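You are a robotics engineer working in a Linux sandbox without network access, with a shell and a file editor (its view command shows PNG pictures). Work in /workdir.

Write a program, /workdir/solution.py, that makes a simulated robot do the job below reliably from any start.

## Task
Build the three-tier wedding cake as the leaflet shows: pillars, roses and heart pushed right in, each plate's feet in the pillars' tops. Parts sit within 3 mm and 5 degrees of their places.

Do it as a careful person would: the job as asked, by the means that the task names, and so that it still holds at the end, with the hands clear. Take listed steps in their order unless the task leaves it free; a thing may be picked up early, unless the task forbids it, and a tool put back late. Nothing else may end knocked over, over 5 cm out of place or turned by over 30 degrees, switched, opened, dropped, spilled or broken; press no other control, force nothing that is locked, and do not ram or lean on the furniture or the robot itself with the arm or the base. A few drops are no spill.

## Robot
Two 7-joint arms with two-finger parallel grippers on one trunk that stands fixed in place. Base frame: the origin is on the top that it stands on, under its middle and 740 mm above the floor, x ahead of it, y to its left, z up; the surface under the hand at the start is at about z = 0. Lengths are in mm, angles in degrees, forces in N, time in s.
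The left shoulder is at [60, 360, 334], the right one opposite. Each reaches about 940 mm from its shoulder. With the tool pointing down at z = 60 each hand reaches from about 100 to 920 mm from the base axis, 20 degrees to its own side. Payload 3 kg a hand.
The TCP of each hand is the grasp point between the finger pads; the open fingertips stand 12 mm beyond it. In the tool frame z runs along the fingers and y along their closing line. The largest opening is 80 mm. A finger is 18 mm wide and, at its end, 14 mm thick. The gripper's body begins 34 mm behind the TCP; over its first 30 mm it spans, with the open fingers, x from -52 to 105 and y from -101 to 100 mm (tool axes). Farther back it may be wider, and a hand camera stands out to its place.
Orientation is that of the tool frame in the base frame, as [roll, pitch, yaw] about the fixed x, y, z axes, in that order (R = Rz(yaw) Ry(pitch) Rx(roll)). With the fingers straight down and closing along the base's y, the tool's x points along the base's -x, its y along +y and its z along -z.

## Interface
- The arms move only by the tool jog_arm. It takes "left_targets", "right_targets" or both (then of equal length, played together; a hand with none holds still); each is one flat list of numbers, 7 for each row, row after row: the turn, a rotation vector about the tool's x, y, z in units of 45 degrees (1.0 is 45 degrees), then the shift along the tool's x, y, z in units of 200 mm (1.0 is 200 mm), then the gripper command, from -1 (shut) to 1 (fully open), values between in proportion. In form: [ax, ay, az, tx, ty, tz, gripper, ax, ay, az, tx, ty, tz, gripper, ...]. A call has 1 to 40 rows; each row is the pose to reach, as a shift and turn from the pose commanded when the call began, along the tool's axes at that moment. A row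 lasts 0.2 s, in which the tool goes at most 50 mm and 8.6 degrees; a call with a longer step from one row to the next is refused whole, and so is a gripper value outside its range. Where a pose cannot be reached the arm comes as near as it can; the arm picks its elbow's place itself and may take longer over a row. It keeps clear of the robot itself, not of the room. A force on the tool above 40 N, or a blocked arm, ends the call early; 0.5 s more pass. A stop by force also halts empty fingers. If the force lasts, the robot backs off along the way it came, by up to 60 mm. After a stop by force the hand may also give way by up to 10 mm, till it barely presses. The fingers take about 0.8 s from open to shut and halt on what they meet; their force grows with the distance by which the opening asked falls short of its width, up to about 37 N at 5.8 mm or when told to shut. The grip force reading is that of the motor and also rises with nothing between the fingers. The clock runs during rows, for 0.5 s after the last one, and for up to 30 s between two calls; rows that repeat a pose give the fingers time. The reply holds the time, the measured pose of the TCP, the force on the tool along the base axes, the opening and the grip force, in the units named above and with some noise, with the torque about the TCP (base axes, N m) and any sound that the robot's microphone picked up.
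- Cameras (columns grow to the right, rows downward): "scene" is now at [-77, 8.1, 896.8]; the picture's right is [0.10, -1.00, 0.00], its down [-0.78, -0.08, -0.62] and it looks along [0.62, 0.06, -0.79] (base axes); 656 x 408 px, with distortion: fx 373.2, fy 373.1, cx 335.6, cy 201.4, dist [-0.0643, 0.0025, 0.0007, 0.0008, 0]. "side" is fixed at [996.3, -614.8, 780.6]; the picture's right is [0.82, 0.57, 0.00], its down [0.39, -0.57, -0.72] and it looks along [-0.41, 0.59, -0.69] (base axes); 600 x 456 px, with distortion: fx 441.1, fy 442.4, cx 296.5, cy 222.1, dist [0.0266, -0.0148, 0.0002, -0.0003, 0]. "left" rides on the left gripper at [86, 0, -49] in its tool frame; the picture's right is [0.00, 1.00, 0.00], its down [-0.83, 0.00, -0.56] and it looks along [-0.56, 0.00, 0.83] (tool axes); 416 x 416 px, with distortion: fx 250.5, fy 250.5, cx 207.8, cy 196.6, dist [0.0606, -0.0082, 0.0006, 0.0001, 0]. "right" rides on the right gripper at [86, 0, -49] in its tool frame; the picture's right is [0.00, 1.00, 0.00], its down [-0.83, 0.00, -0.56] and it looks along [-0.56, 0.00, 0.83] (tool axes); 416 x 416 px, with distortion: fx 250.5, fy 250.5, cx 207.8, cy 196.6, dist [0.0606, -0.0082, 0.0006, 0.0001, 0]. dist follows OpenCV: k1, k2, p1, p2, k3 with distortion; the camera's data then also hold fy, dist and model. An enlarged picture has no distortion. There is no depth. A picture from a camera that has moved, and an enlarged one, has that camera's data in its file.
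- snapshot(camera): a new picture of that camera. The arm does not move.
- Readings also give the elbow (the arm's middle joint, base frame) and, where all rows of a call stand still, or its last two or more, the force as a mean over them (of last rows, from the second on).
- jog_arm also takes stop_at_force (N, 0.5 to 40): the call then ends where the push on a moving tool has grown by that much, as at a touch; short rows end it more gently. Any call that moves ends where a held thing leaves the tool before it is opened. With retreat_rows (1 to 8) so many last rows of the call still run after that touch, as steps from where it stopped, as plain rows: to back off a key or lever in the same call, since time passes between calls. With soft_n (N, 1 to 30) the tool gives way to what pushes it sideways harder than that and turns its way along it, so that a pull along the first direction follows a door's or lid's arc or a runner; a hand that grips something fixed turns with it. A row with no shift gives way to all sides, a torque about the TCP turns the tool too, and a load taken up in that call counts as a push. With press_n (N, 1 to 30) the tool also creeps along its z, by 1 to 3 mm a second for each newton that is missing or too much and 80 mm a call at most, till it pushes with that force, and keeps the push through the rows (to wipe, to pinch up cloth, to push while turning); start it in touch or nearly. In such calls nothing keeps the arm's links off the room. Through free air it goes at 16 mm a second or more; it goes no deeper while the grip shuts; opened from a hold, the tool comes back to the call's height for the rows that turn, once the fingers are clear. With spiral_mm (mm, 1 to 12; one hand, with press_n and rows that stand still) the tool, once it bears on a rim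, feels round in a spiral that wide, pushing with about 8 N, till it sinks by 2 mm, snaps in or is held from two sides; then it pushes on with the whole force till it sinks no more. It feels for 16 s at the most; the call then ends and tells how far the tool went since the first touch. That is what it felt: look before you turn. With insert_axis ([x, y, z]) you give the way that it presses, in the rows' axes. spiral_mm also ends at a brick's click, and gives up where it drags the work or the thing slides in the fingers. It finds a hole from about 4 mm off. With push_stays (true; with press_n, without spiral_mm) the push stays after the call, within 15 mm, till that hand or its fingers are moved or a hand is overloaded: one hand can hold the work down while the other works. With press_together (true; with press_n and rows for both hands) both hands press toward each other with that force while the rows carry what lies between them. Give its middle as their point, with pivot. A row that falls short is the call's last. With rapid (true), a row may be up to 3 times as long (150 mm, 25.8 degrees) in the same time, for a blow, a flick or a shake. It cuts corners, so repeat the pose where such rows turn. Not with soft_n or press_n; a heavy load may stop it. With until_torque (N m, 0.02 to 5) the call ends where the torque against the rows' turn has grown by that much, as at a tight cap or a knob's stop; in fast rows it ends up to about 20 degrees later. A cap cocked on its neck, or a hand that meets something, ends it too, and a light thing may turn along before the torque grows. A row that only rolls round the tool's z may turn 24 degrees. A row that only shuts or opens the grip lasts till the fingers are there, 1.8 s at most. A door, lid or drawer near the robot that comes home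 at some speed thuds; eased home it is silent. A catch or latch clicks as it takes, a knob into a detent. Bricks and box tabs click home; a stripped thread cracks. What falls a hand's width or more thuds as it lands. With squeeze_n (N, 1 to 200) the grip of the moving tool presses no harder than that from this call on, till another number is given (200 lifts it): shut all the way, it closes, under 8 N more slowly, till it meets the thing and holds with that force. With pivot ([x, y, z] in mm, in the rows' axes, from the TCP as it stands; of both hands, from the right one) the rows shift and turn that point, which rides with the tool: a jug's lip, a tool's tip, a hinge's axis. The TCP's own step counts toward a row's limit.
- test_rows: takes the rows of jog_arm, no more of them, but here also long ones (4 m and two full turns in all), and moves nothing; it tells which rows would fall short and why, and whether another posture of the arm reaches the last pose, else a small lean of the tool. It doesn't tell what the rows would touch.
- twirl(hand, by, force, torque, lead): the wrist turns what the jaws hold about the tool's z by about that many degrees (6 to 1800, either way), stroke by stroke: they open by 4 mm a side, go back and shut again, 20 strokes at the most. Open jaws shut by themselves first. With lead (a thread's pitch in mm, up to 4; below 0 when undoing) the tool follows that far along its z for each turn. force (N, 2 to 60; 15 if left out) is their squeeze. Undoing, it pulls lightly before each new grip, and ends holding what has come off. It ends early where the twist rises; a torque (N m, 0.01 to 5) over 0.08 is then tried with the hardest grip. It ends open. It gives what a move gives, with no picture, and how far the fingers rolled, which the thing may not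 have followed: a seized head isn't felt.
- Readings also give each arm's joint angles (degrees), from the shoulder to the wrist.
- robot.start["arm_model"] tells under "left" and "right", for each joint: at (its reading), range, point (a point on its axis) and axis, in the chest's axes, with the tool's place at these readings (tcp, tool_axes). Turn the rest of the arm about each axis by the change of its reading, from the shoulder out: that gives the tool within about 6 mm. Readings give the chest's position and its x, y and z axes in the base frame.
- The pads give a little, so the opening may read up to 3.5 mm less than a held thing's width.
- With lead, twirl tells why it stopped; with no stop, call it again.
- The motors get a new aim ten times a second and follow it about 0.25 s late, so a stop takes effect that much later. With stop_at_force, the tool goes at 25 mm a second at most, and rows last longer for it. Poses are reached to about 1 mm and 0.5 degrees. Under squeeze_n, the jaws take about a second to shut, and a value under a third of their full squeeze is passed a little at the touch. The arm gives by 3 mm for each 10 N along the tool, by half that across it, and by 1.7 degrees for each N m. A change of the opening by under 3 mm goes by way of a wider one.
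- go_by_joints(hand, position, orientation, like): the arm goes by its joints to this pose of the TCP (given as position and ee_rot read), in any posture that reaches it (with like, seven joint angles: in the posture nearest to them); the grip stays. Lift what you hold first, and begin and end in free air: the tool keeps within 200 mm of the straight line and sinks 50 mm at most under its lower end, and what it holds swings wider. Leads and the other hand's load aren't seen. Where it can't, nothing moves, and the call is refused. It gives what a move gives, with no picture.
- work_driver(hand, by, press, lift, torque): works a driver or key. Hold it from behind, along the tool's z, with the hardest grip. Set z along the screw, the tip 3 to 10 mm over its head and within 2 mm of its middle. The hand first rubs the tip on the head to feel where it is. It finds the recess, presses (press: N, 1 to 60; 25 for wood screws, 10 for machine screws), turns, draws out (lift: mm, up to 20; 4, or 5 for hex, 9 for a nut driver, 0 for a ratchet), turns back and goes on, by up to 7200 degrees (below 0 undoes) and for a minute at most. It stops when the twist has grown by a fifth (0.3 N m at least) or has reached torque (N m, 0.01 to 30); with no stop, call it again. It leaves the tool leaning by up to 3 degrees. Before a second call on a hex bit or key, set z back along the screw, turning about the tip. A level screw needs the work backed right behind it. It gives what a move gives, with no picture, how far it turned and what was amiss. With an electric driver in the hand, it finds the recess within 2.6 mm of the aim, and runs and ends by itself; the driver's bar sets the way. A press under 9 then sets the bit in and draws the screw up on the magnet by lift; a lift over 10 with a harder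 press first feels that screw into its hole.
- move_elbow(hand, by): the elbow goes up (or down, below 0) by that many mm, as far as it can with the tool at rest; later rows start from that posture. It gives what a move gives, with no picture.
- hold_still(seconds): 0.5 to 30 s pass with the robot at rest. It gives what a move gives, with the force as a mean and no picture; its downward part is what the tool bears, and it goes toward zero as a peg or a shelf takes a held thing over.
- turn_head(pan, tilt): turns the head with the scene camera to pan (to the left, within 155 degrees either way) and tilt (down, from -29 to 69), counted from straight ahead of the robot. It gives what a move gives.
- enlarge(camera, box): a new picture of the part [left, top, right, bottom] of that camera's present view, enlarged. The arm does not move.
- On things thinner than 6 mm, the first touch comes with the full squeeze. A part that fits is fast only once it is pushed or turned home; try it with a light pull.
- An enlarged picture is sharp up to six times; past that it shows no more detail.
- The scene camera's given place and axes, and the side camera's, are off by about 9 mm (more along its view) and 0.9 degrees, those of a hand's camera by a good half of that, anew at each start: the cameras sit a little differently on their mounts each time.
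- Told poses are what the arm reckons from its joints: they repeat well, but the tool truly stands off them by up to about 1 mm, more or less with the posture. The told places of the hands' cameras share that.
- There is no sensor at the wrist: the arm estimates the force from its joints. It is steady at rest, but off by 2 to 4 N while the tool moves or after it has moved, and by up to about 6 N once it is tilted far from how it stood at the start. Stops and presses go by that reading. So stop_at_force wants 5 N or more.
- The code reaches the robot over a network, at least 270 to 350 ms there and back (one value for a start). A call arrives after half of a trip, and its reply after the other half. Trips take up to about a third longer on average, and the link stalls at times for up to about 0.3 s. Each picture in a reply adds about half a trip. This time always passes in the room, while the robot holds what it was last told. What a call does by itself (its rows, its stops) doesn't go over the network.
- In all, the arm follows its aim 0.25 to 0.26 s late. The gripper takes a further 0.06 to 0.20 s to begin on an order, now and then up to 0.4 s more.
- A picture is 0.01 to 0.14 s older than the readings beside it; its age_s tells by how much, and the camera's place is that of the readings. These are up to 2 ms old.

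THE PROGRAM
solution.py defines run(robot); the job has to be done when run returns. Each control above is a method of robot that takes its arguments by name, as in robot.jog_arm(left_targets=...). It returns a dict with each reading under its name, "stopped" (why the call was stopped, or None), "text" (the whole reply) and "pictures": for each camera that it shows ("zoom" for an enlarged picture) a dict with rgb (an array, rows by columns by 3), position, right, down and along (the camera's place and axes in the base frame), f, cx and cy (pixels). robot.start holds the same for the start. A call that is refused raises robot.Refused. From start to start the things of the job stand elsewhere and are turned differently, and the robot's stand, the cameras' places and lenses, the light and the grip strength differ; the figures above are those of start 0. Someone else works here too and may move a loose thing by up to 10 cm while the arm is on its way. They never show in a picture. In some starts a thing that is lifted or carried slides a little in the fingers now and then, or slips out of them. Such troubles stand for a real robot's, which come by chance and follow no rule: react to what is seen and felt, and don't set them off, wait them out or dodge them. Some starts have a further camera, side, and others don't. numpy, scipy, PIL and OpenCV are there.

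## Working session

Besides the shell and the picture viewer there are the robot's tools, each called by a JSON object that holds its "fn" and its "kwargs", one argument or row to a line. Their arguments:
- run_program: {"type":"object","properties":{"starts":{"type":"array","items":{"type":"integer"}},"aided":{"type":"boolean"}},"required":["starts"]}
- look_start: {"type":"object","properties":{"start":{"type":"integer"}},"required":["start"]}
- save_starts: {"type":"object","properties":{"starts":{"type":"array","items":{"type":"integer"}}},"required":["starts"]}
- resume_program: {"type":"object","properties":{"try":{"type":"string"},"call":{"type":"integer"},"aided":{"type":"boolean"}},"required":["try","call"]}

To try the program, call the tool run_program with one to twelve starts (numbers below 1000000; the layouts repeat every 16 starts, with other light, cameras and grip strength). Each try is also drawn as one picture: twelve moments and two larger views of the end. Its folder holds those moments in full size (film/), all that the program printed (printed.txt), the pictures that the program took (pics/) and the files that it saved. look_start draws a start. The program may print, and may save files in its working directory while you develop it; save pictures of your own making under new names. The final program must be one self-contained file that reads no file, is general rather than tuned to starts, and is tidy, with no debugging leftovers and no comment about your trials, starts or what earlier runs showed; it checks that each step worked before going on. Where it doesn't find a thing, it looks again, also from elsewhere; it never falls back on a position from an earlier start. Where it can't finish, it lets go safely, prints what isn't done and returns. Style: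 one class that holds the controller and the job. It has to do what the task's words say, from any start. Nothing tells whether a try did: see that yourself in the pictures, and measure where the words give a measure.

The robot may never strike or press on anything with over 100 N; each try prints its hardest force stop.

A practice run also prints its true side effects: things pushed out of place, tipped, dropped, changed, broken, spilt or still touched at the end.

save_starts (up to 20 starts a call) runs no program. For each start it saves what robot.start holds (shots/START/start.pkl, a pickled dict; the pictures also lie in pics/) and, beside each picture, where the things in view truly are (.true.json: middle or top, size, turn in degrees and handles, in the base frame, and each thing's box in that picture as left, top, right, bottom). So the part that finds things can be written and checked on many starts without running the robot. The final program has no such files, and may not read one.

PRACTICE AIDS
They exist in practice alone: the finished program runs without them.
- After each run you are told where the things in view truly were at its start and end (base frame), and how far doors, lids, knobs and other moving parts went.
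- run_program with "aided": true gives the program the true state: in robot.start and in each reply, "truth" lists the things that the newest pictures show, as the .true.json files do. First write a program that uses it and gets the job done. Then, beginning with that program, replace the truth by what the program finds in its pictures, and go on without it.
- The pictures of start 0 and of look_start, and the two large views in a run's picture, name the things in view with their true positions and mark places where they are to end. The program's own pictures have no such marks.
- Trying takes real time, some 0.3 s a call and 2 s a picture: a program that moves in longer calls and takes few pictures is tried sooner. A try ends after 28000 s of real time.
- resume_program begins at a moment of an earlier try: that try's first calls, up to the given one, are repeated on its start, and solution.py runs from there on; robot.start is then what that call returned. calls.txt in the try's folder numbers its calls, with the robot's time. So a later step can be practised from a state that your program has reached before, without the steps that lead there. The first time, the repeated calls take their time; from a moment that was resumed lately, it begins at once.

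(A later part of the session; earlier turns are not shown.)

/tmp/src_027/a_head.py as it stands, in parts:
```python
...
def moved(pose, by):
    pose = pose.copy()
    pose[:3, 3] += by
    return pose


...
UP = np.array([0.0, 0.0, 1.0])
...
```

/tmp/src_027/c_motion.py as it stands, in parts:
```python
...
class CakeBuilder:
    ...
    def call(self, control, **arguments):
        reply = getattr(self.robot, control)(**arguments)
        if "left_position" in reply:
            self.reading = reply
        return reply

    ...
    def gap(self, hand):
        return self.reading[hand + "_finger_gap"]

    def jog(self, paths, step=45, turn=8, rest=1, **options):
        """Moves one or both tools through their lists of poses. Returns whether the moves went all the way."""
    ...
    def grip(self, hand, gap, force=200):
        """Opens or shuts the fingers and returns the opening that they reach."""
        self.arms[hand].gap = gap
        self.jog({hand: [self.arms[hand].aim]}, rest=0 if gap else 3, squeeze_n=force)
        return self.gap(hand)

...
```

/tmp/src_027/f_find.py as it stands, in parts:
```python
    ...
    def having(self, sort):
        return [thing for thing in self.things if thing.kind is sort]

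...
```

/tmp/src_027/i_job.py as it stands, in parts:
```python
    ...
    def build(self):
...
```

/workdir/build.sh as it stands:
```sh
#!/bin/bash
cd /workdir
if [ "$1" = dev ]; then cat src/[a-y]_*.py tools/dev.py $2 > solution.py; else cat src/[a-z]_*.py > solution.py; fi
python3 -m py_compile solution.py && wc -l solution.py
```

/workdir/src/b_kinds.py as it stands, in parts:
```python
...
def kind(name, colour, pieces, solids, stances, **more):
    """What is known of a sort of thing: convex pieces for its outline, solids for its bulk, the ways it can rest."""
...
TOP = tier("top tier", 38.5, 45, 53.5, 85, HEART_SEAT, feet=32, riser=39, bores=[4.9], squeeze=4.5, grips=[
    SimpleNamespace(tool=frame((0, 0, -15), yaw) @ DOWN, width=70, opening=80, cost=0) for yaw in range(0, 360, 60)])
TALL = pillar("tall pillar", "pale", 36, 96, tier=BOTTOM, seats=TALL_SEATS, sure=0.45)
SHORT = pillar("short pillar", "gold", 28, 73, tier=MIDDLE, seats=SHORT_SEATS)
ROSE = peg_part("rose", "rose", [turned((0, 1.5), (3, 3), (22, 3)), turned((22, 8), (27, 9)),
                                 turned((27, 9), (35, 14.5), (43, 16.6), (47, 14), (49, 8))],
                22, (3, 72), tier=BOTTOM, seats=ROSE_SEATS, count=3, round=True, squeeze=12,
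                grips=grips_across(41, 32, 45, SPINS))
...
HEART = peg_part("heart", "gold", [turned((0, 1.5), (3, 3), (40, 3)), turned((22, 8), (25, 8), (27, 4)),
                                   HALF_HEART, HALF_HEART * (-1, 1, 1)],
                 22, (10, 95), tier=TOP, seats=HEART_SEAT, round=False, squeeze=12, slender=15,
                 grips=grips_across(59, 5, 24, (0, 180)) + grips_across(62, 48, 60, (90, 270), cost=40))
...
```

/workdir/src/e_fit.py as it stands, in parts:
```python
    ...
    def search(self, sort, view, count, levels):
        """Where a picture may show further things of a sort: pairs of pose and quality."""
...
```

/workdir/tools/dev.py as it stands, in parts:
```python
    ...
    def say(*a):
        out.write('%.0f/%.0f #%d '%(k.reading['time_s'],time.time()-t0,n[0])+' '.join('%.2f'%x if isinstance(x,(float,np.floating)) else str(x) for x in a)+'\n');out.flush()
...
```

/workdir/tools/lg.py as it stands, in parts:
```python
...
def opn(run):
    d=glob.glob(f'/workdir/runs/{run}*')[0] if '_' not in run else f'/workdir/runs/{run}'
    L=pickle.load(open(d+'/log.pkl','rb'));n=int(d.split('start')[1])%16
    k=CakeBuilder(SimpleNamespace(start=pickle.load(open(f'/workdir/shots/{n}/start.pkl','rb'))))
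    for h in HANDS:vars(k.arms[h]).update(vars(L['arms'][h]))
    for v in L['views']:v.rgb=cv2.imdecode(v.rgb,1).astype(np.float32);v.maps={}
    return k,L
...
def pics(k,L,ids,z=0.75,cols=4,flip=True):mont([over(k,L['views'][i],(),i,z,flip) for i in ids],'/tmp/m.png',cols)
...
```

```bash
cd /workdir; grep -B3 -A3 'STOP' runs/023_start212/trace.txt runs/021_start122/trace.txt | grep -v 'changed by as much' | grep -B3 -A2 STOP | cut -c1-330 | head -40; grep -h STOP runs/0*/trace.txt | sed 's/.*STOP//' | sed 's/row [0-9]*//; s/(.* hand)//' | cut -c1-120 | sort | uniq -c
```

```text
runs/023_start212/trace.txt-318/505 #171   . jog r 4 [ 756.7 -285.    32.6] t169.5 y-88.9 lag [0.43 0.28] F [ 1.4 -0.2  1. ] gap 59.50 11.20 
runs/023_start212/trace.txt-322/510 #172   . jog r 3 [ 756.4 -284.8   94.1] t169.5 y-88.9 lag [0.45 0.28] F [ 0.1  0.1 -3. ] gap 59.50 11.50 
runs/023_start212/trace.txt-322/510 #172 SET DOWN right
runs/023_start212/trace.txt:324/516 #173   . jog r 27 [ 755.2 -289.1  172.2] t169.9 y-91.2 lag [175.39 101.71] F [ 0.7 -0.9  0.3] gap 43.00 0.20 STOP stopped in row 4 (right hand): the held thing left the tool; the commanded pose is now the measured one
runs/023_start212/trace.txt-326/517 #174 SETBACK the right hand met something on its way
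runs/023_start212/trace.txt-326/517 #174 RECOVER
--
runs/021_start122/trace.txt-372/515 #188   . jog r 4 [ 587.9 -155.    31.5] t159.8 y-72.3 lag [0.37 0.17] F [ 0.2 -0.7  1.8] gap 59.50 11.10 
runs/021_start122/trace.txt-376/521 #189   . jog r 3 [ 587.3 -154.9   92. ] t159.8 y-72.3 lag [0.61 0.17] F [-0.4 -0.2  0.4] gap 59.50 10.80 
runs/021_start122/trace.txt-376/521 #189 SET DOWN right
runs/021_start122/trace.txt:379/525 #190   . jog r 13 [ 605.  -246.9  161.3] t167.3 y-50.7 lag [206.87  40.71] F [-0.7 -0.6  1.6] gap 30.80 0.00 STOP stopped in row 7 (right hand): the held thing left the tool; the commanded pose is now the measured one
runs/021_start122/trace.txt-379/525 #190 SETBACK the right hand met something on its way
runs/021_start122/trace.txt-379/525 #190 RECOVER
     22  stopped in  : the force on the tool changed by as much as was asked; the commanded pose now lies on the row's line, as 
      3  stopped in  : the held thing left the tool; the commanded pose is now the measured one
```

```bash
cd /workdir && cat > /tmp/tk.py <<'E'
import glob,re
for d in sorted(glob.glob('/workdir/runs/02[1-9]_*')):
    try:T=open(d+'/trace.txt').read().split('\n')
    except: continue
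    for i,l in enumerate(T):
        m=re.search(r'TAKE (\w+) ([a-z ]+) \[.*\] t([\d.]+) y\S+ (.*)',l)
        if m and float(m[3])>5:
            g=[re.search(r'gap ([\d.]+) ([\d.]+)',x) for x in T[i+1:i+26] if ' . jog '+m[1][0] in x]
            g=[(x[1]) for x in g if float(x[2])>5][:4]
            print(d[-12:],m[1][0],m[2][:5],m[4],g)
E
python3 /tmp/tk.py
```

```text
021_start104 l short None slope 5.32 room 6.20 ['44.60', '44.60', '44.60', '44.60']
021_start104 l short (75, 3.6, 17.5) slope 15.81 room 10 ['17.30', '17.30', '17.30', '17.30']
021_start110 r short (90, 8, 17.5) slope 23.57 room 2.86 ['17.40', '17.40', '17.40', '17.40']
021_start110 r tall  None slope 2.73 room 8.82 ['59.50', '59.50', '59.50', '59.50']
021_start110 r tall  (62, 8, 17.5) slope 29.25 room 10 ['17.40', '17.40', '17.40', '17.40']
021_start110 r tall  None slope 17.08 room 10 ['10.90', '10.90', '10.90', '10.90']
021_start110 r tall  (np.int64(-42), 8, 17.5) slope 49.91 room 10 ['17.70', '17.70', '17.70']
021_start110 r tall  (np.int64(-52), 8, 17.5) slope 41.36 room 10 ['17.70', '17.70', '17.70', '17.70']
021_start114 r tall  (np.int64(-90), 3.6, 17.5) slope 1.00 room 10 ['17.40', '17.40', '17.40', '17.40']
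021_start114 r tall  (np.int64(-42), 8, 17.5) slope 50.49 room 10 ['21.60', '21.60', '21.60', '21.60']
021_start122 r tall  None slope 20.05 room 9.90 ['59.50', '59.50']
021_start122 r tall  None slope 35.01 room 2.44 ['59.50', '59.50', '59.50', '59.50']
021_start122 r tall  (62, 3.6, 17.5) slope 28.63 room 10 ['17.50', '17.50', '17.50', '17.50']
021_start122 r tall  (62, 8, 17.5) slope 28.38 room 10 ['17.50', '17.50', '17.50', '17.50']
023_start212 r tall  None slope 10.03 room 8.70 ['59.50', '59.50']
023_start212 r tall  None slope 13.07 room 7.05 ['11.10', '11.10', '11.10', '11.10']
023_start212 r tall  (62, 8, 17.5) slope 30.51 room 10 ['17.70', '17.70', '17.30', '17.30']
024_start212 r tall  None slope 10.03 room 8.45 ['59.50', '59.50']
024_start212 r tall  None slope 15.10 room 7.00 ['59.70', '59.70', '59.70', '59.70']
024_start212 r tall  None slope 15.15 room 7.69 ['59.50', '59.50', '59.50', '59.50']
024_start212 r tall  None slope 15.13 room 7.15 ['59.80', '59.80', '59.70', '59.70']
024_start212 r tall  None slope 15.11 room 6.78 ['59.50', '59.50', '59.50', '59.50']
024_start212 r tall  None slope 15.15 room 7.57 ['59.70', '59.70', '59.70', '59.70']
024_start212 r tall  None slope 15.16 room 8.47 ['59.30', '59.30', '59.30', '59.30']
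026_start304 r tall  None slope 5.06 room 9.45 ['59.60', '59.60', '59.60', '59.60']
026_start304 r tall  (np.int64(-62), 3.6, 17.5) slope 28.52 room 10 ['17.40', '17.40', '17.40', '17.40']
026_start314 r tall  None slope 20.06 room 8.89 ['59.70', '59.70', '59.70', '59.70']
026_start314 r tall  (62, 8, 17.5) slope 29.34 room 10 ['17.50', '17.50', '17.50', '17.50']
026_start318 r short (90, 8, 17.5) slope 24.01 room 1.59 ['17.50', '17.50', '17.50', '17.50']
026_start318 r tall  None slope 1.80 room 9.70 ['59.50', '59.50', '59.50', '59.50']
026_start318 r tall  (62, 8, 17.5) slope 29.90 room 10 ['17.50', '17.50', '17.50', '17.50']
026_start318 r short (75, 3.6, 17.5) slope 17.55 room 10 ['17.50', '17.50', '17.50', '17.50']
026_start318 r short (75, 3.6, 17.5) slope 16.88 room 10 ['17.50', '17.50', '17.50', '17.50']
026_start319 r short (75, 3.6, 17.5) slope 14.86 room 10 ['17.40', '17.40', '17.40', '17.40']
28_start1008 r tall  None slope 5.07 room 10 ['59.40', '59.40', '59.40', '59.40']
28_start1008 r tall  (62, 8, 17.5) slope 30.48 room 10 ['17.20', '17.20', '17.20', '17.20']
28_start5012 r tall  None slope 10.04 room 8.74 ['59.50', '59.50', '59.50', '59.50']
28_start5012 r tall  (62, 3.6, 17.5) slope 29.75 room 10 ['17.30', '17.30', '17.30']
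28_start5012 r tall  (62, 8, 17.5) slope 28.88 room 10 ['17.30', '17.30', '17.30', '17.30']
```

```bash
cd /workdir && cat tools/jumps.py; PYTHONPATH=$PYTHONPATH:tools python3 tools/jumps.py 021 023 026 028 2>&1 | cut -c1-200 | tail -50
```

```text
"""things whose true place changed between pictures while no tool was near"""
import sys,pickle,glob,numpy as np
for d in sorted(sum([glob.glob(f'/workdir/runs/{r}*') for r in sys.argv[1:]],[])):
    try:L=pickle.load(open(d+'/log.pkl','rb'))
    except Exception:continue
    seen={};out=[]
    for i,v in enumerate(L["views"]):
        for t in getattr(v,'truth',None) or []:
            c=np.array(t['centre']);old=seen.setdefault(t['name'],[]);cnt=3 if 'pillar' in t['name'] and 'block' not in t['name'] or 'rose' in t['name'] else 1
            if not any(np.linalg.norm(c-o)<6 for o in old):
                near=min(np.linalg.norm(c-p[:3,3]) for p in v.tools.values())
                if len(old)>=cnt and near>110 and c[2]<80:out.append((i,t['name'][:12],c.astype(int).tolist(),t['tilt']))
                old.append(c)
    print(d.split('/')[-1],out)
021_start104 [(34, 'short gold p', [762, 22, 13], 93), (38, 'short gold p', [560, 553, 13], 91)]
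021_start110 [(39, 'short gold p', [590, -409, 13], 93), (75, 'tall white p', [776, -362, 13], 92), (75, 'short gold p', [745, -396, 13], 93), (84, 'tall white p', [438, -466, 12], 91), (124, 'middle 
021_start111 []
021_start114 [(75, 'tall white p', [586, -404, 13], 92)]
021_start117 []
021_start122 [(34, 'tall white p', [607, -155, 13], 92), (78, 'tall white p', [612, -172, 12], 91), (92, 'top cake tie', [600, -304, 39], 21), (92, 'tall white p', [619, -436, 13], 91)]
023_start212 [(76, 'tall white p', [719, -320, 13], 92), (82, 'tall white p', [618, -376, 13], 92)]
023_start215 []
023_start217 []
023_start219 []
023_start220 []
023_start221 []
026_start304 [(75, 'tall white p', [529, -315, 13], 91)]
026_start309 []
026_start314 [(33, 'tall white p', [607, -157, 13], 92), (77, 'tall white p', [619, -436, 12], 91)]
026_start316 []
026_start318 [(49, 'short gold p', [590, -409, 13], 93), (93, 'tall white p', [439, -467, 13], 92)]
026_start319 []
028_start1008 [(78, 'tall white p', [525, -315, 13], 92)]
028_start409 []
028_start5012 [(77, 'tall white p', [620, -374, 12], 91)]
```

```bash
cd /workdir && cat > /tmp/drop.py <<'E'
def DEV(k):
    import os
    rnd=np.random.default_rng(int(abs(k.robot.start['left_position'][0]*977+k.robot.start['right_position'][1]*131)))
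    plan={s.name:rnd.choice(['hover','lift','high']) for s in (ROSE,TALL,SHORT,HEART)}
    plan[TOP.name]=rnd.choice(['hover','lift','none']);print('drops',{a:str(b) for a,b in plan.items()})
    nth={s.name:rnd.integers(s.count) for s in (ROSE,TALL,SHORT,HEART,TOP)}
    def drop(hand,when):
        load=k.arms[hand].load;n=load.kind.name
        if plan.get(n)in when and sum(t.placed for t in k.having(load.kind))==nth[n]:
            if plan[n]=='high':k.jog({hand:[moved(k.arms[hand].aim,70*UP)]})
            k.say('DROP',n,plan.pop(n));k.grip(hand,min(80,k.gap(hand)+14));k.call('hold_still',seconds=1.0);k.grip(hand,0,5)
    take,gauge=k.take,k.gauge
    def t(hand,*a):
        take(hand,*a);drop(hand,('lift','high'))
    def g(hand,*a):
        drop(hand,('hover',));gauge(hand,*a)
    k.take,k.gauge=t,g
    k.build()
E
./build.sh dev /tmp/drop.py; cp /tmp/drop.py tools/drop.py
```

```text
1838 solution.py
```

{"fn": "run_program", "kwargs": {
  "starts": [513,518,521,523,525],
  "aided": true
}}

```text
start 513: the program ran to its end; ended at 879 s after 418 calls; force stops 0; side effects: none; picture: runs/030_start513/film.png
truly, at the start (base frame, mm): middle cake tier middle [520.0, 293.0, 62.0], turned 89.0 degrees; top cake tier middle [547.0, -233.0, 57.0], turned 123.0 degrees; heart topper middle [768.0, 461.0, 60.0], turned 96.0 degrees; tall white pillar middle [687.0, -266.0, 56.0], turned 89.0 degrees; short gold pillar middle [747.0, -268.0, 53.0], turned 89.0 degrees; sugar rose middle [787.0, 270.0, 47.0], turned 96.0 degrees; tall white pillar middle [689.0, -203.0, 56.0], turned 89.0 degrees; short gold pillar middle [749.0, -205.0, 53.0], turned 89.0 degrees; sugar rose middle [780.0, 334.0, 47.0], turned 96.0 degrees; tall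 white pillar middle [690.0, -140.0, 56.0], turned 89.0 degrees; short gold pillar middle [750.0, -142.0, 53.0], turned 89.0 degrees; sugar rose middle [774.0, 397.0, 47.0], turned 96.0 degrees; wedding cake leaflet middle [341.0, -340.0, 133.0], turned 87.0 degrees; narrow wooden riser middle [547.0, -233.0, 18.0], turned 123.0 degrees; pillar block middle [719.0, -204.0, 22.0], turned 89.0 degrees
truly, at the end (base frame, mm): middle cake tier middle [615.0, 50.0, 174.0], turned 91.0 degrees; top cake tier middle [615.0, 50.0, 273.0], turned 91.0 degrees; heart topper middle [615.0, 51.0, 317.0], turned 90.0 degrees; tall white pillar middle [639.0, 91.0, 100.0], turned 118.0 degrees; short gold pillar middle [631.0, 78.0, 216.0], turned 120.0 degrees; sugar rose middle [575.0, 119.0, 91.0], turned 81.0 degrees; tall white pillar middle [639.0, 9.0, 100.0], turned 126.0 degrees; short gold pillar middle [632.0, 23.0, 216.0], turned 104.0 degrees; sugar rose middle [576.0, -18.0, 91.0], turned 66.0 degrees; tall white pillar middle [567.0, 50.0, 100.0], turned 105.0 degrees; short gold pillar middle [583.0, 50.0, 216.0], turned 60.0 degrees; sugar rose middle [694.0, 50.0, 91.0], turned 81.0 degrees; wedding cake leaflet middle [341.0, -340.0, 133.0], turned 87.0 degrees
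drops {'rose': 'high', 'tall pillar': 'hover', 'short pillar': 'hover', 'heart': 'high', 'top tier': 'none'}
Setback: the rose slipped out of the fingers
Setback: the tall pillar slipped out of the fingers
Setback: the short pillar slipped out of the fingers
Setback: the top tier's feet are not over the pillars
Setback: the heart slipped out of the fingers
The cake is built.

start 518: the program ran to its end; ended at 1133 s after 494 calls; force stops 0; side effects: none; picture: runs/030_start518/film.png
truly, at the start (base frame, mm): middle cake tier middle [533.0, 310.0, 62.0], turned 106.0 degrees; top cake tier middle [534.0, -223.0, 57.0], turned 86.0 degrees; heart topper middle [749.0, 473.0, 60.0], turned 94.0 degrees; tall white pillar middle [694.0, -311.0, 56.0], turned 105.0 degrees; short gold pillar middle [752.0, -296.0, 53.0], turned 105.0 degrees; sugar rose middle [763.0, 281.0, 47.0], turned 94.0 degrees; tall white pillar middle [678.0, -250.0, 56.0], turned 105.0 degrees; short gold pillar middle [736.0, -235.0, 53.0], turned 105.0 degrees; sugar rose middle [758.0, 345.0, 47.0], turned 94.0 degrees; tall white pillar middle [662.0, -189.0, 56.0], turned 105.0 degrees; short gold pillar middle [720.0, -174.0, 53.0], turned 105.0 degrees; sugar rose middle [753.0, 409.0, 47.0], turned 94.0 degrees; bottom cake tier middle [615.0, 50.0, 44.0], turned 90.0 degrees; narrow wooden riser middle [534.0, -223.0, 18.0], turned 86.0 degrees; wedding cake leaflet middle [295.0, -197.0, 133.0], turned 99.0 degrees; pillar block middle [707.0, -242.0, 22.0], turned 105.0 degrees
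truly, at the end (base frame, mm): middle cake tier middle [615.0, 50.0, 174.0], turned 91.0 degrees; top cake tier middle [615.0, 50.0, 273.0], turned 91.0 degrees; heart topper middle [615.0, 50.0, 317.0], turned -90.0 degrees; tall white pillar middle [567.0, 50.0, 100.0], turned 148.0 degrees; short gold pillar middle [630.0, 78.0, 216.0], turned 129.0 degrees; sugar rose middle [694.0, 50.0, 91.0], turned 79.0 degrees; tall white pillar middle [639.0, 92.0, 100.0], turned 119.0 degrees; short gold pillar middle [631.0, 23.0, 216.0], turned 120.0 degrees; sugar rose middle [576.0, 118.0, 91.0], turned 67.0 degrees; tall white pillar middle [639.0, 9.0, 100.0], turned 119.0 degrees; short gold pillar middle [583.0, 49.0, 216.0], turned 94.0 degrees; sugar rose middle [576.0, -18.0, 91.0], turned 49.0 degrees
drops {'rose': 'hover', 'tall pillar': 'high', 'short pillar': 'hover', 'heart': 'lift', 'top tier': 'hover'}
Setback: the rose slipped out of the fingers
Setback: the tall pillar slipped out of the fingers
Setback: the short pillar slipped out of the fingers
Setback: the top tier slipped out of the fingers
Setback: the heart slipped out of the fingers
The cake is built.

start 521: the program ran to its end; ended at 983 s after 452 calls; force stops 0; side effects: none; picture: runs/030_start521/film.png
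truly, at the start (base frame, mm): middle cake tier middle [456.0, 402.0, 62.0], turned 83.0 degrees; top cake tier middle [542.0, -102.0, 57.0], turned 93.0 degrees; heart topper middle [772.0, 517.0, 60.0], turned 73.0 degrees; tall white pillar middle [668.0, -250.0, 56.0], turned 93.0 degrees; short gold pillar middle [728.0, -247.0, 53.0], turned 93.0 degrees; sugar rose middle [716.0, 334.0, 47.0], turned 73.0 degrees; tall white pillar middle [664.0, -187.0, 56.0], turned 93.0 degrees; short gold pillar middle [724.0, -184.0, 53.0], turned 93.0 degrees; sugar rose middle [735.0, 395.0, 47.0], turned 73.0 degrees; tall white pillar middle [661.0, -124.0, 56.0], turned 93.0 degrees; short gold pillar middle [721.0, -121.0, 53.0], turned 93.0 degrees; sugar rose middle [754.0, 456.0, 47.0], turned 73.0 degrees; narrow wooden riser middle [542.0, -102.0, 18.0], turned 93.0 degrees; pillar block middle [694.0, -185.0, 22.0], turned 93.0 degrees; wedding cake leaflet middle [353.0, -82.0, 133.0], turned 96.0 degrees; wide wooden riser middle [456.0, 402.0, 18.0], turned 83.0 degrees
truly, at the end (base frame, mm): middle cake tier middle [615.0, 150.0, 174.0], turned 89.0 degrees; top cake tier middle [615.0, 150.0, 273.0], turned 88.0 degrees; heart topper middle [615.0, 150.0, 317.0], turned 90.0 degrees; tall white pillar middle [639.0, 191.0, 100.0], turned 139.0 degrees; short gold pillar middle [632.0, 178.0, 216.0], turned 121.0 degrees; sugar rose middle [694.0, 151.0, 91.0], turned 72.0 degrees; tall white pillar middle [639.0, 108.0, 100.0], turned 123.0 degrees; short gold pillar middle [583.0, 150.0, 216.0], turned 121.0 degrees; sugar rose middle [575.0, 218.0, 91.0], turned 50.0 degrees; tall white pillar middle [567.0, 151.0, 100.0], turned 121.0 degrees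; short gold pillar middle [630.0, 122.0, 216.0], turned 105.0 degrees; sugar rose middle [575.0, 82.0, 91.0], turned 43.0 degrees; wide wooden riser middle [456.0, 402.0, 18.0], turned 83.0 degrees
drops {'rose': 'hover', 'tall pillar': 'hover', 'short pillar': 'lift', 'heart': 'hover', 'top tier': 'hover'}
Setback: the rose slipped out of the fingers
Setback: the tall pillar slipped out of the fingers
Setback: the short pillar slipped out of the fingers
Setback: the top tier slipped out of the fingers
Setback: the heart slipped out of the fingers
The cake is built.

start 523: the program ran to its end; ended at 3410 s after 1022 calls; force stops 0; side effects: none; picture: runs/030_start523/film.png
truly, at the start (base frame, mm): middle cake tier middle [516.0, 309.0, 62.0], turned 68.0 degrees; top cake tier middle [560.0, -247.0, 57.0], turned 82.0 degrees; heart topper middle [755.0, 444.0, 60.0], turned 83.0 degrees; tall white pillar middle [662.0, -324.0, 56.0], turned 90.0 degrees; short gold pillar middle [722.0, -324.0, 53.0], turned 90.0 degrees; sugar rose middle [733.0, 254.0, 47.0], turned 83.0 degrees; tall white pillar middle [662.0, -261.0, 56.0], turned 90.0 degrees; short gold pillar middle [722.0, -261.0, 53.0], turned 90.0 degrees; sugar rose middle [740.0, 317.0, 47.0], turned 83.0 degrees; tall white pillar middle [662.0, -198.0, 56.0], turned 90.0 degrees; short gold pillar middle [722.0, -198.0, 53.0], turned 90.0 degrees; sugar rose middle [747.0, 381.0, 47.0], turned 83.0 degrees; narrow wooden riser middle [560.0, -247.0, 18.0], turned 82.0 degrees; bottom cake tier middle [615.0, 50.0, 44.0], turned 90.0 degrees; wide wooden riser middle [516.0, 309.0, 18.0], turned 68.0 degrees; pillar block middle [692.0, -261.0, 22.0], turned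 90.0 degrees
truly, at the end (base frame, mm): middle cake tier middle [516.0, 309.0, 62.0], turned 68.0 degrees; top cake tier middle [560.0, -247.0, 57.0], turned 82.0 degrees; heart topper middle [755.0, 444.0, 60.0], turned 83.0 degrees; tall white pillar middle [639.0, 92.0, 96.0], turned 135.0 degrees; short gold pillar middle [722.0, -324.0, 53.0], turned 90.0 degrees; sugar rose middle [694.0, 50.0, 86.0], turned 69.0 degrees; tall white pillar middle [650.0, -30.0, 96.0], turned 80.0 degrees; short gold pillar middle [722.0, -261.0, 53.0], turned 90.0 degrees; sugar rose middle [576.0, 119.0, 86.0], turned 69.0 degrees; tall white pillar middle [639.0, 9.0, 96.0], turned 171.0 degrees; short gold pillar middle [722.0, -198.0, 53.0], turned 90.0 degrees; sugar rose middle [575.0, -18.0, 86.0], turned 59.0 degrees
drops {'rose': 'hover', 'tall pillar': 'hover', 'short pillar': 'hover', 'heart': 'lift', 'top tier': 'lift'}
Setback: the rose slipped out of the fingers
Setback: the tall pillar slipped out of the fingers
Setback: the tall pillar does not go into its hole
Setback: the holes in the bottom tier were not seen
Setback: no tall pillar was found
Setback: no tall pillar was found
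Setback: no tall pillar was found
Setback: no tall pillar was found
Setback: no tall pillar was found
Setback: no tall pillar was found
Setback: no tall pillar was found
Setback: no tall pillar was found
Setback: no tall pillar was found
Setback: no tall pillar was found
Giving up: no tall pillar was found
Not done: tall pillar, middle tier, short pillar, top tier, heart

start 525: the program ran to its end; ended at 956 s after 463 calls; force stops 0; side effects: none; picture: runs/030_start525/film.png
truly, at the start (base frame, mm): middle cake tier middle [458.0, 263.0, 62.0], turned 60.0 degrees; top cake tier middle [575.0, -278.0, 57.0], turned 100.0 degrees; heart topper middle [732.0, 401.0, 60.0], turned 90.0 degrees; tall white pillar middle [699.0, -313.0, 56.0], turned 73.0 degrees; short gold pillar middle [757.0, -330.0, 53.0], turned 73.0 degrees; sugar rose middle [732.0, 209.0, 47.0], turned 90.0 degrees; tall white pillar middle [718.0, -252.0, 56.0], turned 73.0 degrees; short gold pillar middle [775.0, -270.0, 53.0], turned 73.0 degrees; sugar rose middle [732.0, 273.0, 47.0], turned 90.0 degrees; tall white pillar middle [736.0, -192.0, 56.0], turned 73.0 degrees; short gold pillar middle [793.0, -210.0, 53.0], turned 73.0 degrees; sugar rose middle [732.0, 337.0, 47.0], turned 90.0 degrees; bottom cake tier middle [615.0, 0.0, 44.0], turned 90.0 degrees; wedding cake leaflet middle [335.0, -253.0, 133.0], turned 100.0 degrees; narrow wooden riser middle [575.0, -278.0, 18.0], turned 100.0 degrees; wide wooden riser middle [458.0, 263.0, 18.0], turned 60.0 degrees
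truly, at the end (base frame, mm): middle cake tier middle [614.0, 0.0, 174.0], turned 89.0 degrees; top cake tier middle [590.0, -470.0, 28.0], turned 90.0 degrees; heart topper middle [732.0, 401.0, 60.0], turned 90.0 degrees; tall white pillar middle [567.0, 0.0, 100.0], turned 63.0 degrees; short gold pillar middle [630.0, -28.0, 216.0], turned 102.0 degrees; sugar rose middle [576.0, 69.0, 91.0], turned 75.0 degrees; tall white pillar middle [638.0, -42.0, 100.0], turned 89.0 degrees; short gold pillar middle [631.0, 27.0, 216.0], turned 102.0 degrees; sugar rose middle [576.0, -68.0, 91.0], turned 60.0 degrees; tall white pillar middle [639.0, 41.0, 100.0], turned 89.0 degrees; short gold pillar middle [582.0, 1.0, 216.0], turned 49.0 degrees; sugar rose middle [694.0, 0.0, 91.0], turned 75.0 degrees; wedding cake leaflet middle [335.0, -253.0, 133.0], turned 100.0 degrees
drops {'rose': 'lift', 'tall pillar': 'lift', 'short pillar': 'lift', 'heart': 'high', 'top tier': 'lift'}
Setback: the rose slipped out of the fingers
Setback: the tall pillar slipped out of the fingers
Setback: the short pillar slipped out of the fingers
Setback: the top tier cannot be made out in the fingers
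Setback: the top tier cannot be made out in the fingers
Setback: the top tier's feet are not over the pillars
Setback: the top tier's feet are not over the pillars
Setback: the left camera cannot look at [ 589. -470.   56.]
Setback: the left camera cannot look at [ 589. -470.   56.]
Setback: the left camera cannot look at [ 589. -470.   56.]
Setback: the left camera cannot look at [ 589. -470.   56.]
Setback: the left camera cannot look at [ 589. -470.   56.]
Setback: the left camera cannot look at [ 589. -470.   56.]
Giving up: the left camera cannot look at [ 589. -470.   56.]
Not done: top tier, heart
```

```bash
cd /workdir && grep -A95 'DROP tall' runs/030_start523/trace.txt | grep -v 'take_stock\| park' | cut -c1-175 | grep -v "'scan', 'tour'" | head -75
```

```text
335/567 #161 DROP tall pillar hover
338/570 #162   . jog r 1 [638.9   8.  189.9] t179.9 y-105.1 lag [0.44 0.14] F [-1.1 -0.5 -0.5] gap 31.60 0.10 
343/577 #164   . jog r 4 [638.9   8.  189.7] t179.9 y-105.1 lag [0.32 0.14] F [-0.9 -0.6 -0.6] gap 0.00 17.80 
343/577 #164 SETBACK the tall pillar slipped out of the fingers
343/577 #164 RECOVER
345/579 #165   . jog r 1 [638.9   8.  189.6] t179.9 y-105.1 lag [0.3  0.14] F [-0.9 -0.7 -0.7] gap 33.10 0.00 
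346/580 #166   . jog r 2 [638.9   8.  189.6] t179.9 y-105.1 lag [0.3  0.14] F [-0.8 -0.7 -0.6] gap 33.10 0.00 
348/583 #167   . jog r 5 [605.4 -10.9 277.9] t179.7 y-100.0 lag [0.47 0.13] F [-0.6 -0.1 -0.6] gap 33.10 0.00 
348/584 #168   photo 64 right ['review', 'look_twice', 'look']
354/591 #169   . jog r 21 [ 339.8 -530.   420.1] t179.6 y-179.9 lag [0.26 0.37] F [-0.7  0.2  0.1] gap 33.10 0.10 
356/593 #170   . go_ r 0 [ 339.8 -529.8  419.7] t179.7 y-179.8 lag [0.41 0.35] F [-1.2 -0.4  0.3] gap 33.10 0.00 
358/596 #171   . jog l 8 [592.4 106.  268.5] t179.5 y110.3 lag [0.75 0.23] F [0.2 2.  1. ] gap 45.20 0.20 
358/598 #172   photo 65 left ['review', 'look_twice', 'look']
358/598 #172  fit 43 check_part tall pillar [64, 65] q -0.02 [567.3  50.7  47.1] t0.7 y-90.1 d [ 0.2  0.7 -4.9] a0.7
358/598 #172  fit 44 check_part tall pillar [64, 65] q -0.08 [638.5   8.4  53.6] t0.2 y-90.1 d [-0.5  0.1  1.6] a0.2
364/604 #173   . jog l 17 [339.8 529.7 419.7] t179.7 y-179.8 lag [0.44 0.35] F [1.4 0.1 1.4] gap 45.20 0.00 
365/607 #174   . go_ l 0 [339.8 529.7 419.8] t179.8 y-179.9 lag [0.38 0.25] F [0.6 1.4 0. ] gap 45.20 0.10 
371/612 #175   . jog r 21 [ 592.  -167.   394.7] t145.6 y-30.3 lag [0.89 0.2 ] F [-1.   0.3 -1.3] gap 33.10 0.10 
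379/624 #177   . jog l 27 [598.2 266.  387. ] t146.0 y60.4 lag [0.29 0.21] F [0.9 2.7 0.6] gap 45.20 0.00 
385/635 #181   . jog r 7 [ 530.2 -199.5  420.3] t170.8 y0.0 lag [0.45 0.15] F [-1.2 -2.  -0.5] gap 33.10 0.00 
388/641 #183   . jog l 6 [684.  110.6 327.1] t145.9 y30.6 lag [0.7  0.23] F [-0.8  2.1  0.5] gap 45.20 0.10 
388/647 #185 ADD short pillar [ 721.1 -197.4   16. ] t0.0 y0.0 
407/676 #186   . jog l 9 [419.3 131.3 327.3] t145.5 y0.6 lag [0.51 0.38] F [0.4 1.6 0.9] gap 45.20 0.10 
417/695 #188   . jog r 7 [682.4 -67.2 335.6] t145.9 y-30.1 lag [0.4 0.2] F [-3.2 -0.9 -0.6] gap 33.10 0.10 
434/723 #191   . jog l 27 [339.9 530.3 419.6] t179.9 y179.8 lag [0.49 0.22] F [-1.2 -0.5  0.6] gap 45.20 0.00 
437/727 #192   . jog r 9 [438.5 -51.5 335.2] t145.8 y-60.2 lag [0.23 0.32] F [-0.6  1.6 -1. ] gap 33.10 0.10 
449/745 #196   . jog l 19 [718.9 339.5 326.8] t146.0 y90.2 lag [0.67 0.23] F [-0.6  2.2  1.4] gap 45.20 0.00 
464/771 #198   . jog l 13 [458.3 339.3 480.1] t145.8 y90.4 lag [0.43 0.23] F [-0.6  1.6  0.2] gap 45.20 0.20 
466/774 #199   . jog l 5 [458.1 339.8 327.5] t145.7 y90.4 lag [0.45 0.18] F [-1.1  2.5  0.9] gap 45.20 0.00 
478/793 #201   . jog r 10 [ 698.8 -301.8  335.2] t145.9 y-60.3 lag [0.41 0.24] F [ 0.1  1.3 -2.5] gap 33.10 0.00 
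492/819 #206   . jog r 8 [ 438.6 -302.2  335.2] t145.7 y-60.1 lag [0.65 0.07] F [-2.3  1.4 -0.7] gap 33.10 0.10 
492/826 #208 ADD short pillar [ 735.4 -323.3   -0. ] t0.0 y0.0 
506/845 #211   . jog l 16 [631.6 179.6 313.2] t171.0 y150.3 lag [0.65 0.2 ] F [-1.4  1.6 -0.7] gap 45.20 0.00 
515/861 #214   . jog l 8 [371.4 179.3 313.1] t170.8 y150.3 lag [0.57 0.03] F [0.1 0.8 1.3] gap 45.20 0.10 
517/863 #215   . go_ l 0 [371.5 179.5 313.3] t170.8 y150.3 lag [0.5  0.11] F [0.8 1.4 0.8] gap 45.20 0.00 
530/885 #218   . jog r 20 [ 631.5 -141.6  322.3] t171.0 y-150.1 lag [0.68 0.27] F [-0.8  1.2  0.4] gap 33.10 0.10 
544/907 #221   . jog r 38 [562.3 -89.5 322. ] t170.9 y0.1 lag [0.71 0.3 ] F [-1.1 -0.9 -0.1] gap 33.10 0.00 
551/918 #224   . jog l 12 [618.4 378.2 313. ] t170.6 y-179.6 lag [0.58 0.27] F [0.  0.6 1.1] gap 45.20 0.00 
560/935 #227   . jog l 9 [431.5 378.7 328.2] t157.8 y-179.8 lag [0.39 0.14] F [0.6 0.8 0.4] gap 45.20 0.00 
```

View /workdir/runs/030_start523/film.png

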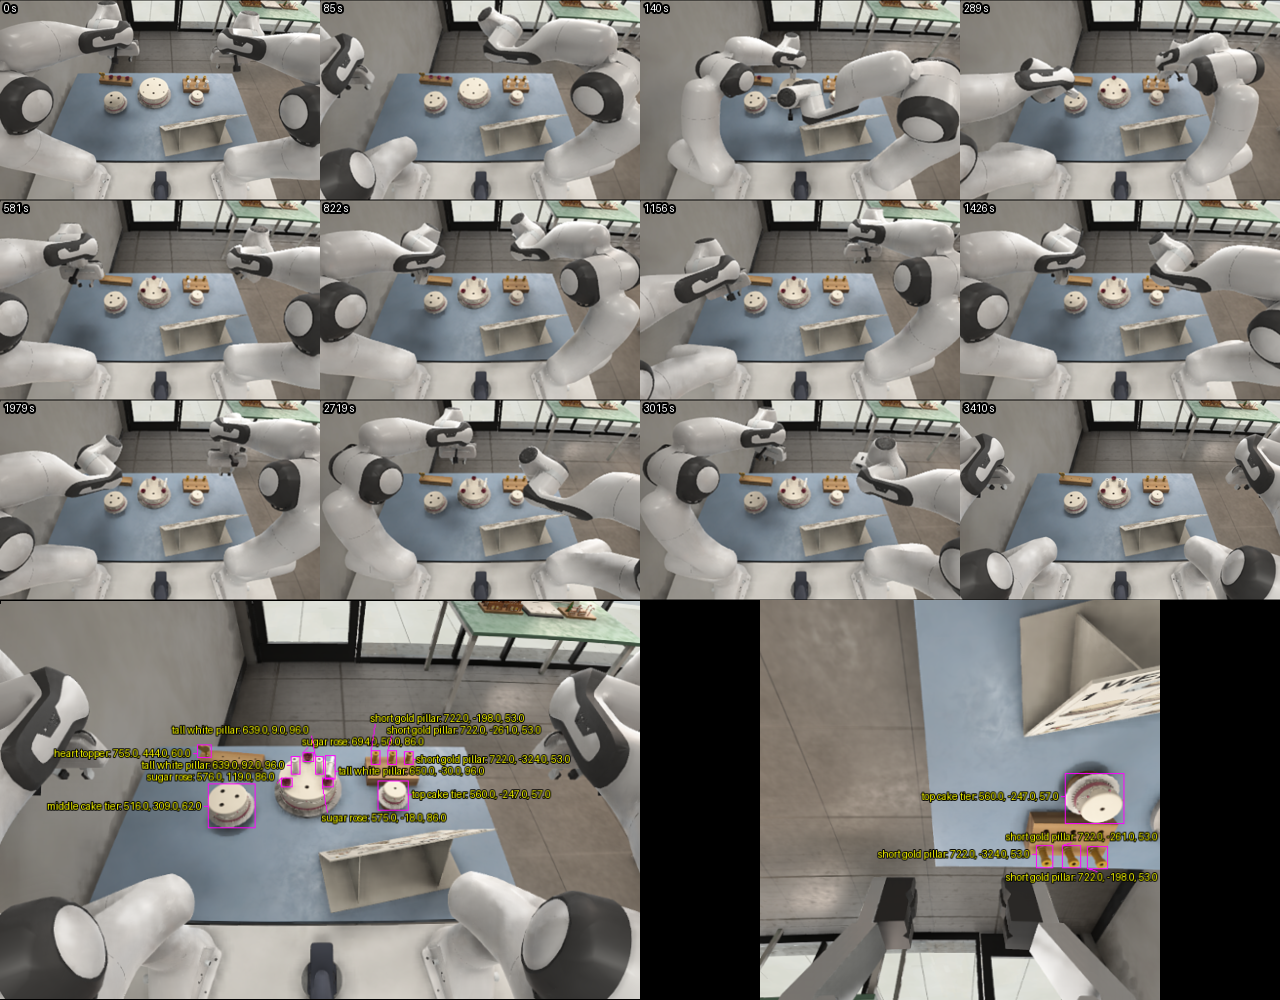

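```bash
cd /workdir && grep -B32 -A4 'does not go into' runs/030_start523/trace.txt | cut -c1-190 | grep -v ' park' | tail -34; cat > /tmp/a4.py <<'E'
from lg import *
k,L=opn('030_start523')
last=None
for v in L['views']:
    t=[(x['centre'],x['tilt']) for x in v.truth or [] if 'white' in x['name'] and x['centre'][2]>80]
    if t!=last and t and v.n<150:print(v.n,v.call,t)
    last=t or last
ids=[64,65]+[v.n for v in L['views'] if 'review' in v.stack][2:4]
pics(k,L,ids,1,4)
E
PYTHONPATH=$PYTHONPATH:tools python3 /tmp/a4.py | cut -c1-150 | awk '!s[$3 $4 $5 $6]++' | head -12
```

```text
622/1050 #255  offset right None
622/1050 #255  offset left None
622/1051 #255  fit 148 gauge tall pillar [111, 112] q 0.37 [640.9   8.4  99.9] t0.6 y13.1 d [-0.  -0.1 -0.3] a0.8
625/1057 #256   . jog r 3 [639.2   8.  175.4] t179.2 y179.8 lag [4.46 0.17] F [ 0.2 -0.5  8.3] gap 17.70 11.20 
625/1060 #257   photo 113 right ['mount_part', 'insert', 'pictures']
625/1062 #258   photo 114 left ['mount_part', 'insert', 'pictures']
625/1062 #258  offset right None
625/1063 #258  offset left None
625/1063 #258  fit 149 gauge tall pillar [113, 114] q 0.36 [640.3   8.8  97.9] t1.2 y11.8 d [1.8 0.2 0.1] a2.0
628/1068 #259   . jog r 3 [638.8   7.9 174.4] t178.4 y179.7 lag [4.28 0.58] F [ 0.4 -0.1  7.2] gap 17.70 10.30 
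628/1070 #260   photo 115 right ['mount_part', 'insert', 'pictures']
628/1072 #261   photo 116 left ['mount_part', 'insert', 'pictures']
628/1072 #261  offset right None
628/1072 #261  offset left None
628/1073 #261  fit 150 gauge tall pillar [115, 116] q 0.41 [639.5   9.8  97.5] t1.6 y10.4 d [0.8 1.1 0.5] a1.7
631/1079 #262   . jog r 3 [639.2   8.3 174. ] t177.6 y179.7 lag [4.34 0.56] F [-1.3  1.3  7.2] gap 17.70 10.30 
631/1081 #263   photo 117 right ['mount_part', 'insert', 'pictures']
631/1083 #264   photo 118 left ['mount_part', 'insert', 'pictures']
631/1083 #264  offset right None
631/1083 #264  offset left None
631/1084 #264  fit 151 gauge tall pillar [117, 118] q 0.37 [639.1   8.1  97. ] t0.2 y8.8 d [ 0.3 -0.3 -0.1] a1.7
634/1088 #265   . jog r 19 [638.7   8.2 174.3] t177.8 y179.8 lag [49.99  0.64] F [-1.1  0.7  4. ] gap 17.70 10.40 STOP stopped in row 3 (right hand): the force on the tool changed by as much
637/1096 #267   . jog r 2 [638.    7.1 174.4] t177.3 y179.8 lag [0.41 0.17] F [-0.6  1.7  4. ] gap 17.70 10.50 
637/1098 #268   photo 119 right ['mount_part', 'insert', 'pictures']
637/1101 #269   photo 120 left ['mount_part', 'insert', 'pictures']
637/1101 #269  offset right None
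637/1101 #269  offset left None
637/1101 #269  fit 152 gauge tall pillar [119, 120] q 0.36 [637.3   6.9  97.2] t0.5 y9.1 d [-0.4  0.2 -0.2] a0.2
640/1106 #270   . jog r 3 [638.9   8.2 174.1] t177.7 y179.8 lag [0.51 0.21] F [-2.7  1.4  4.3] gap 17.70 10.50 
640/1106 #270 SETBACK the tall pillar does not go into its hole
640/1106 #270 RECOVER
640/1106 #270 WORK right [639.1   8.1 129.2] t177.8 y170.6 room 10
642/1113 #271   . jog l 5 [667.8 196.7 234.1] t152.4 y81.0 lag [0.98 0.36] F [ 0.4 -1.2  1.4] gap 45.20 0.20 
644/1118 #272   . jog r 4 [639.1   8.3 188.2] t177.8 y171.0 lag [2.   0.39] F [ 1.  -0.5 -0.3] gap 17.70 10.90 
54 138 [([640.0, 92.0, 161.0], 0)]
56 141 [([639.0, 92.0, 145.0], 0)]
58 146 [([639.0, 92.0, 100.0], 0)]
62 160 [([639.0, 92.0, 100.0], 0), ([639.0, 8.0, 161.0], 0)]
111 254 [([639.0, 92.0, 91.0], 0), ([655.0, 0.0, 92.0], 92), ([640.0, 9.0, 148.0], 0)]
113 257 [([639.0, 92.0, 90.0], 0), ([654.0, 0.0, 90.0], 92), ([639.0, 9.0, 146.0], 1)]
121 273 [([639.0, 92.0, 96.0], 0), ([653.0, -2.0, 96.0], 92), ([639.0, 8.0, 159.0], 1)]
```

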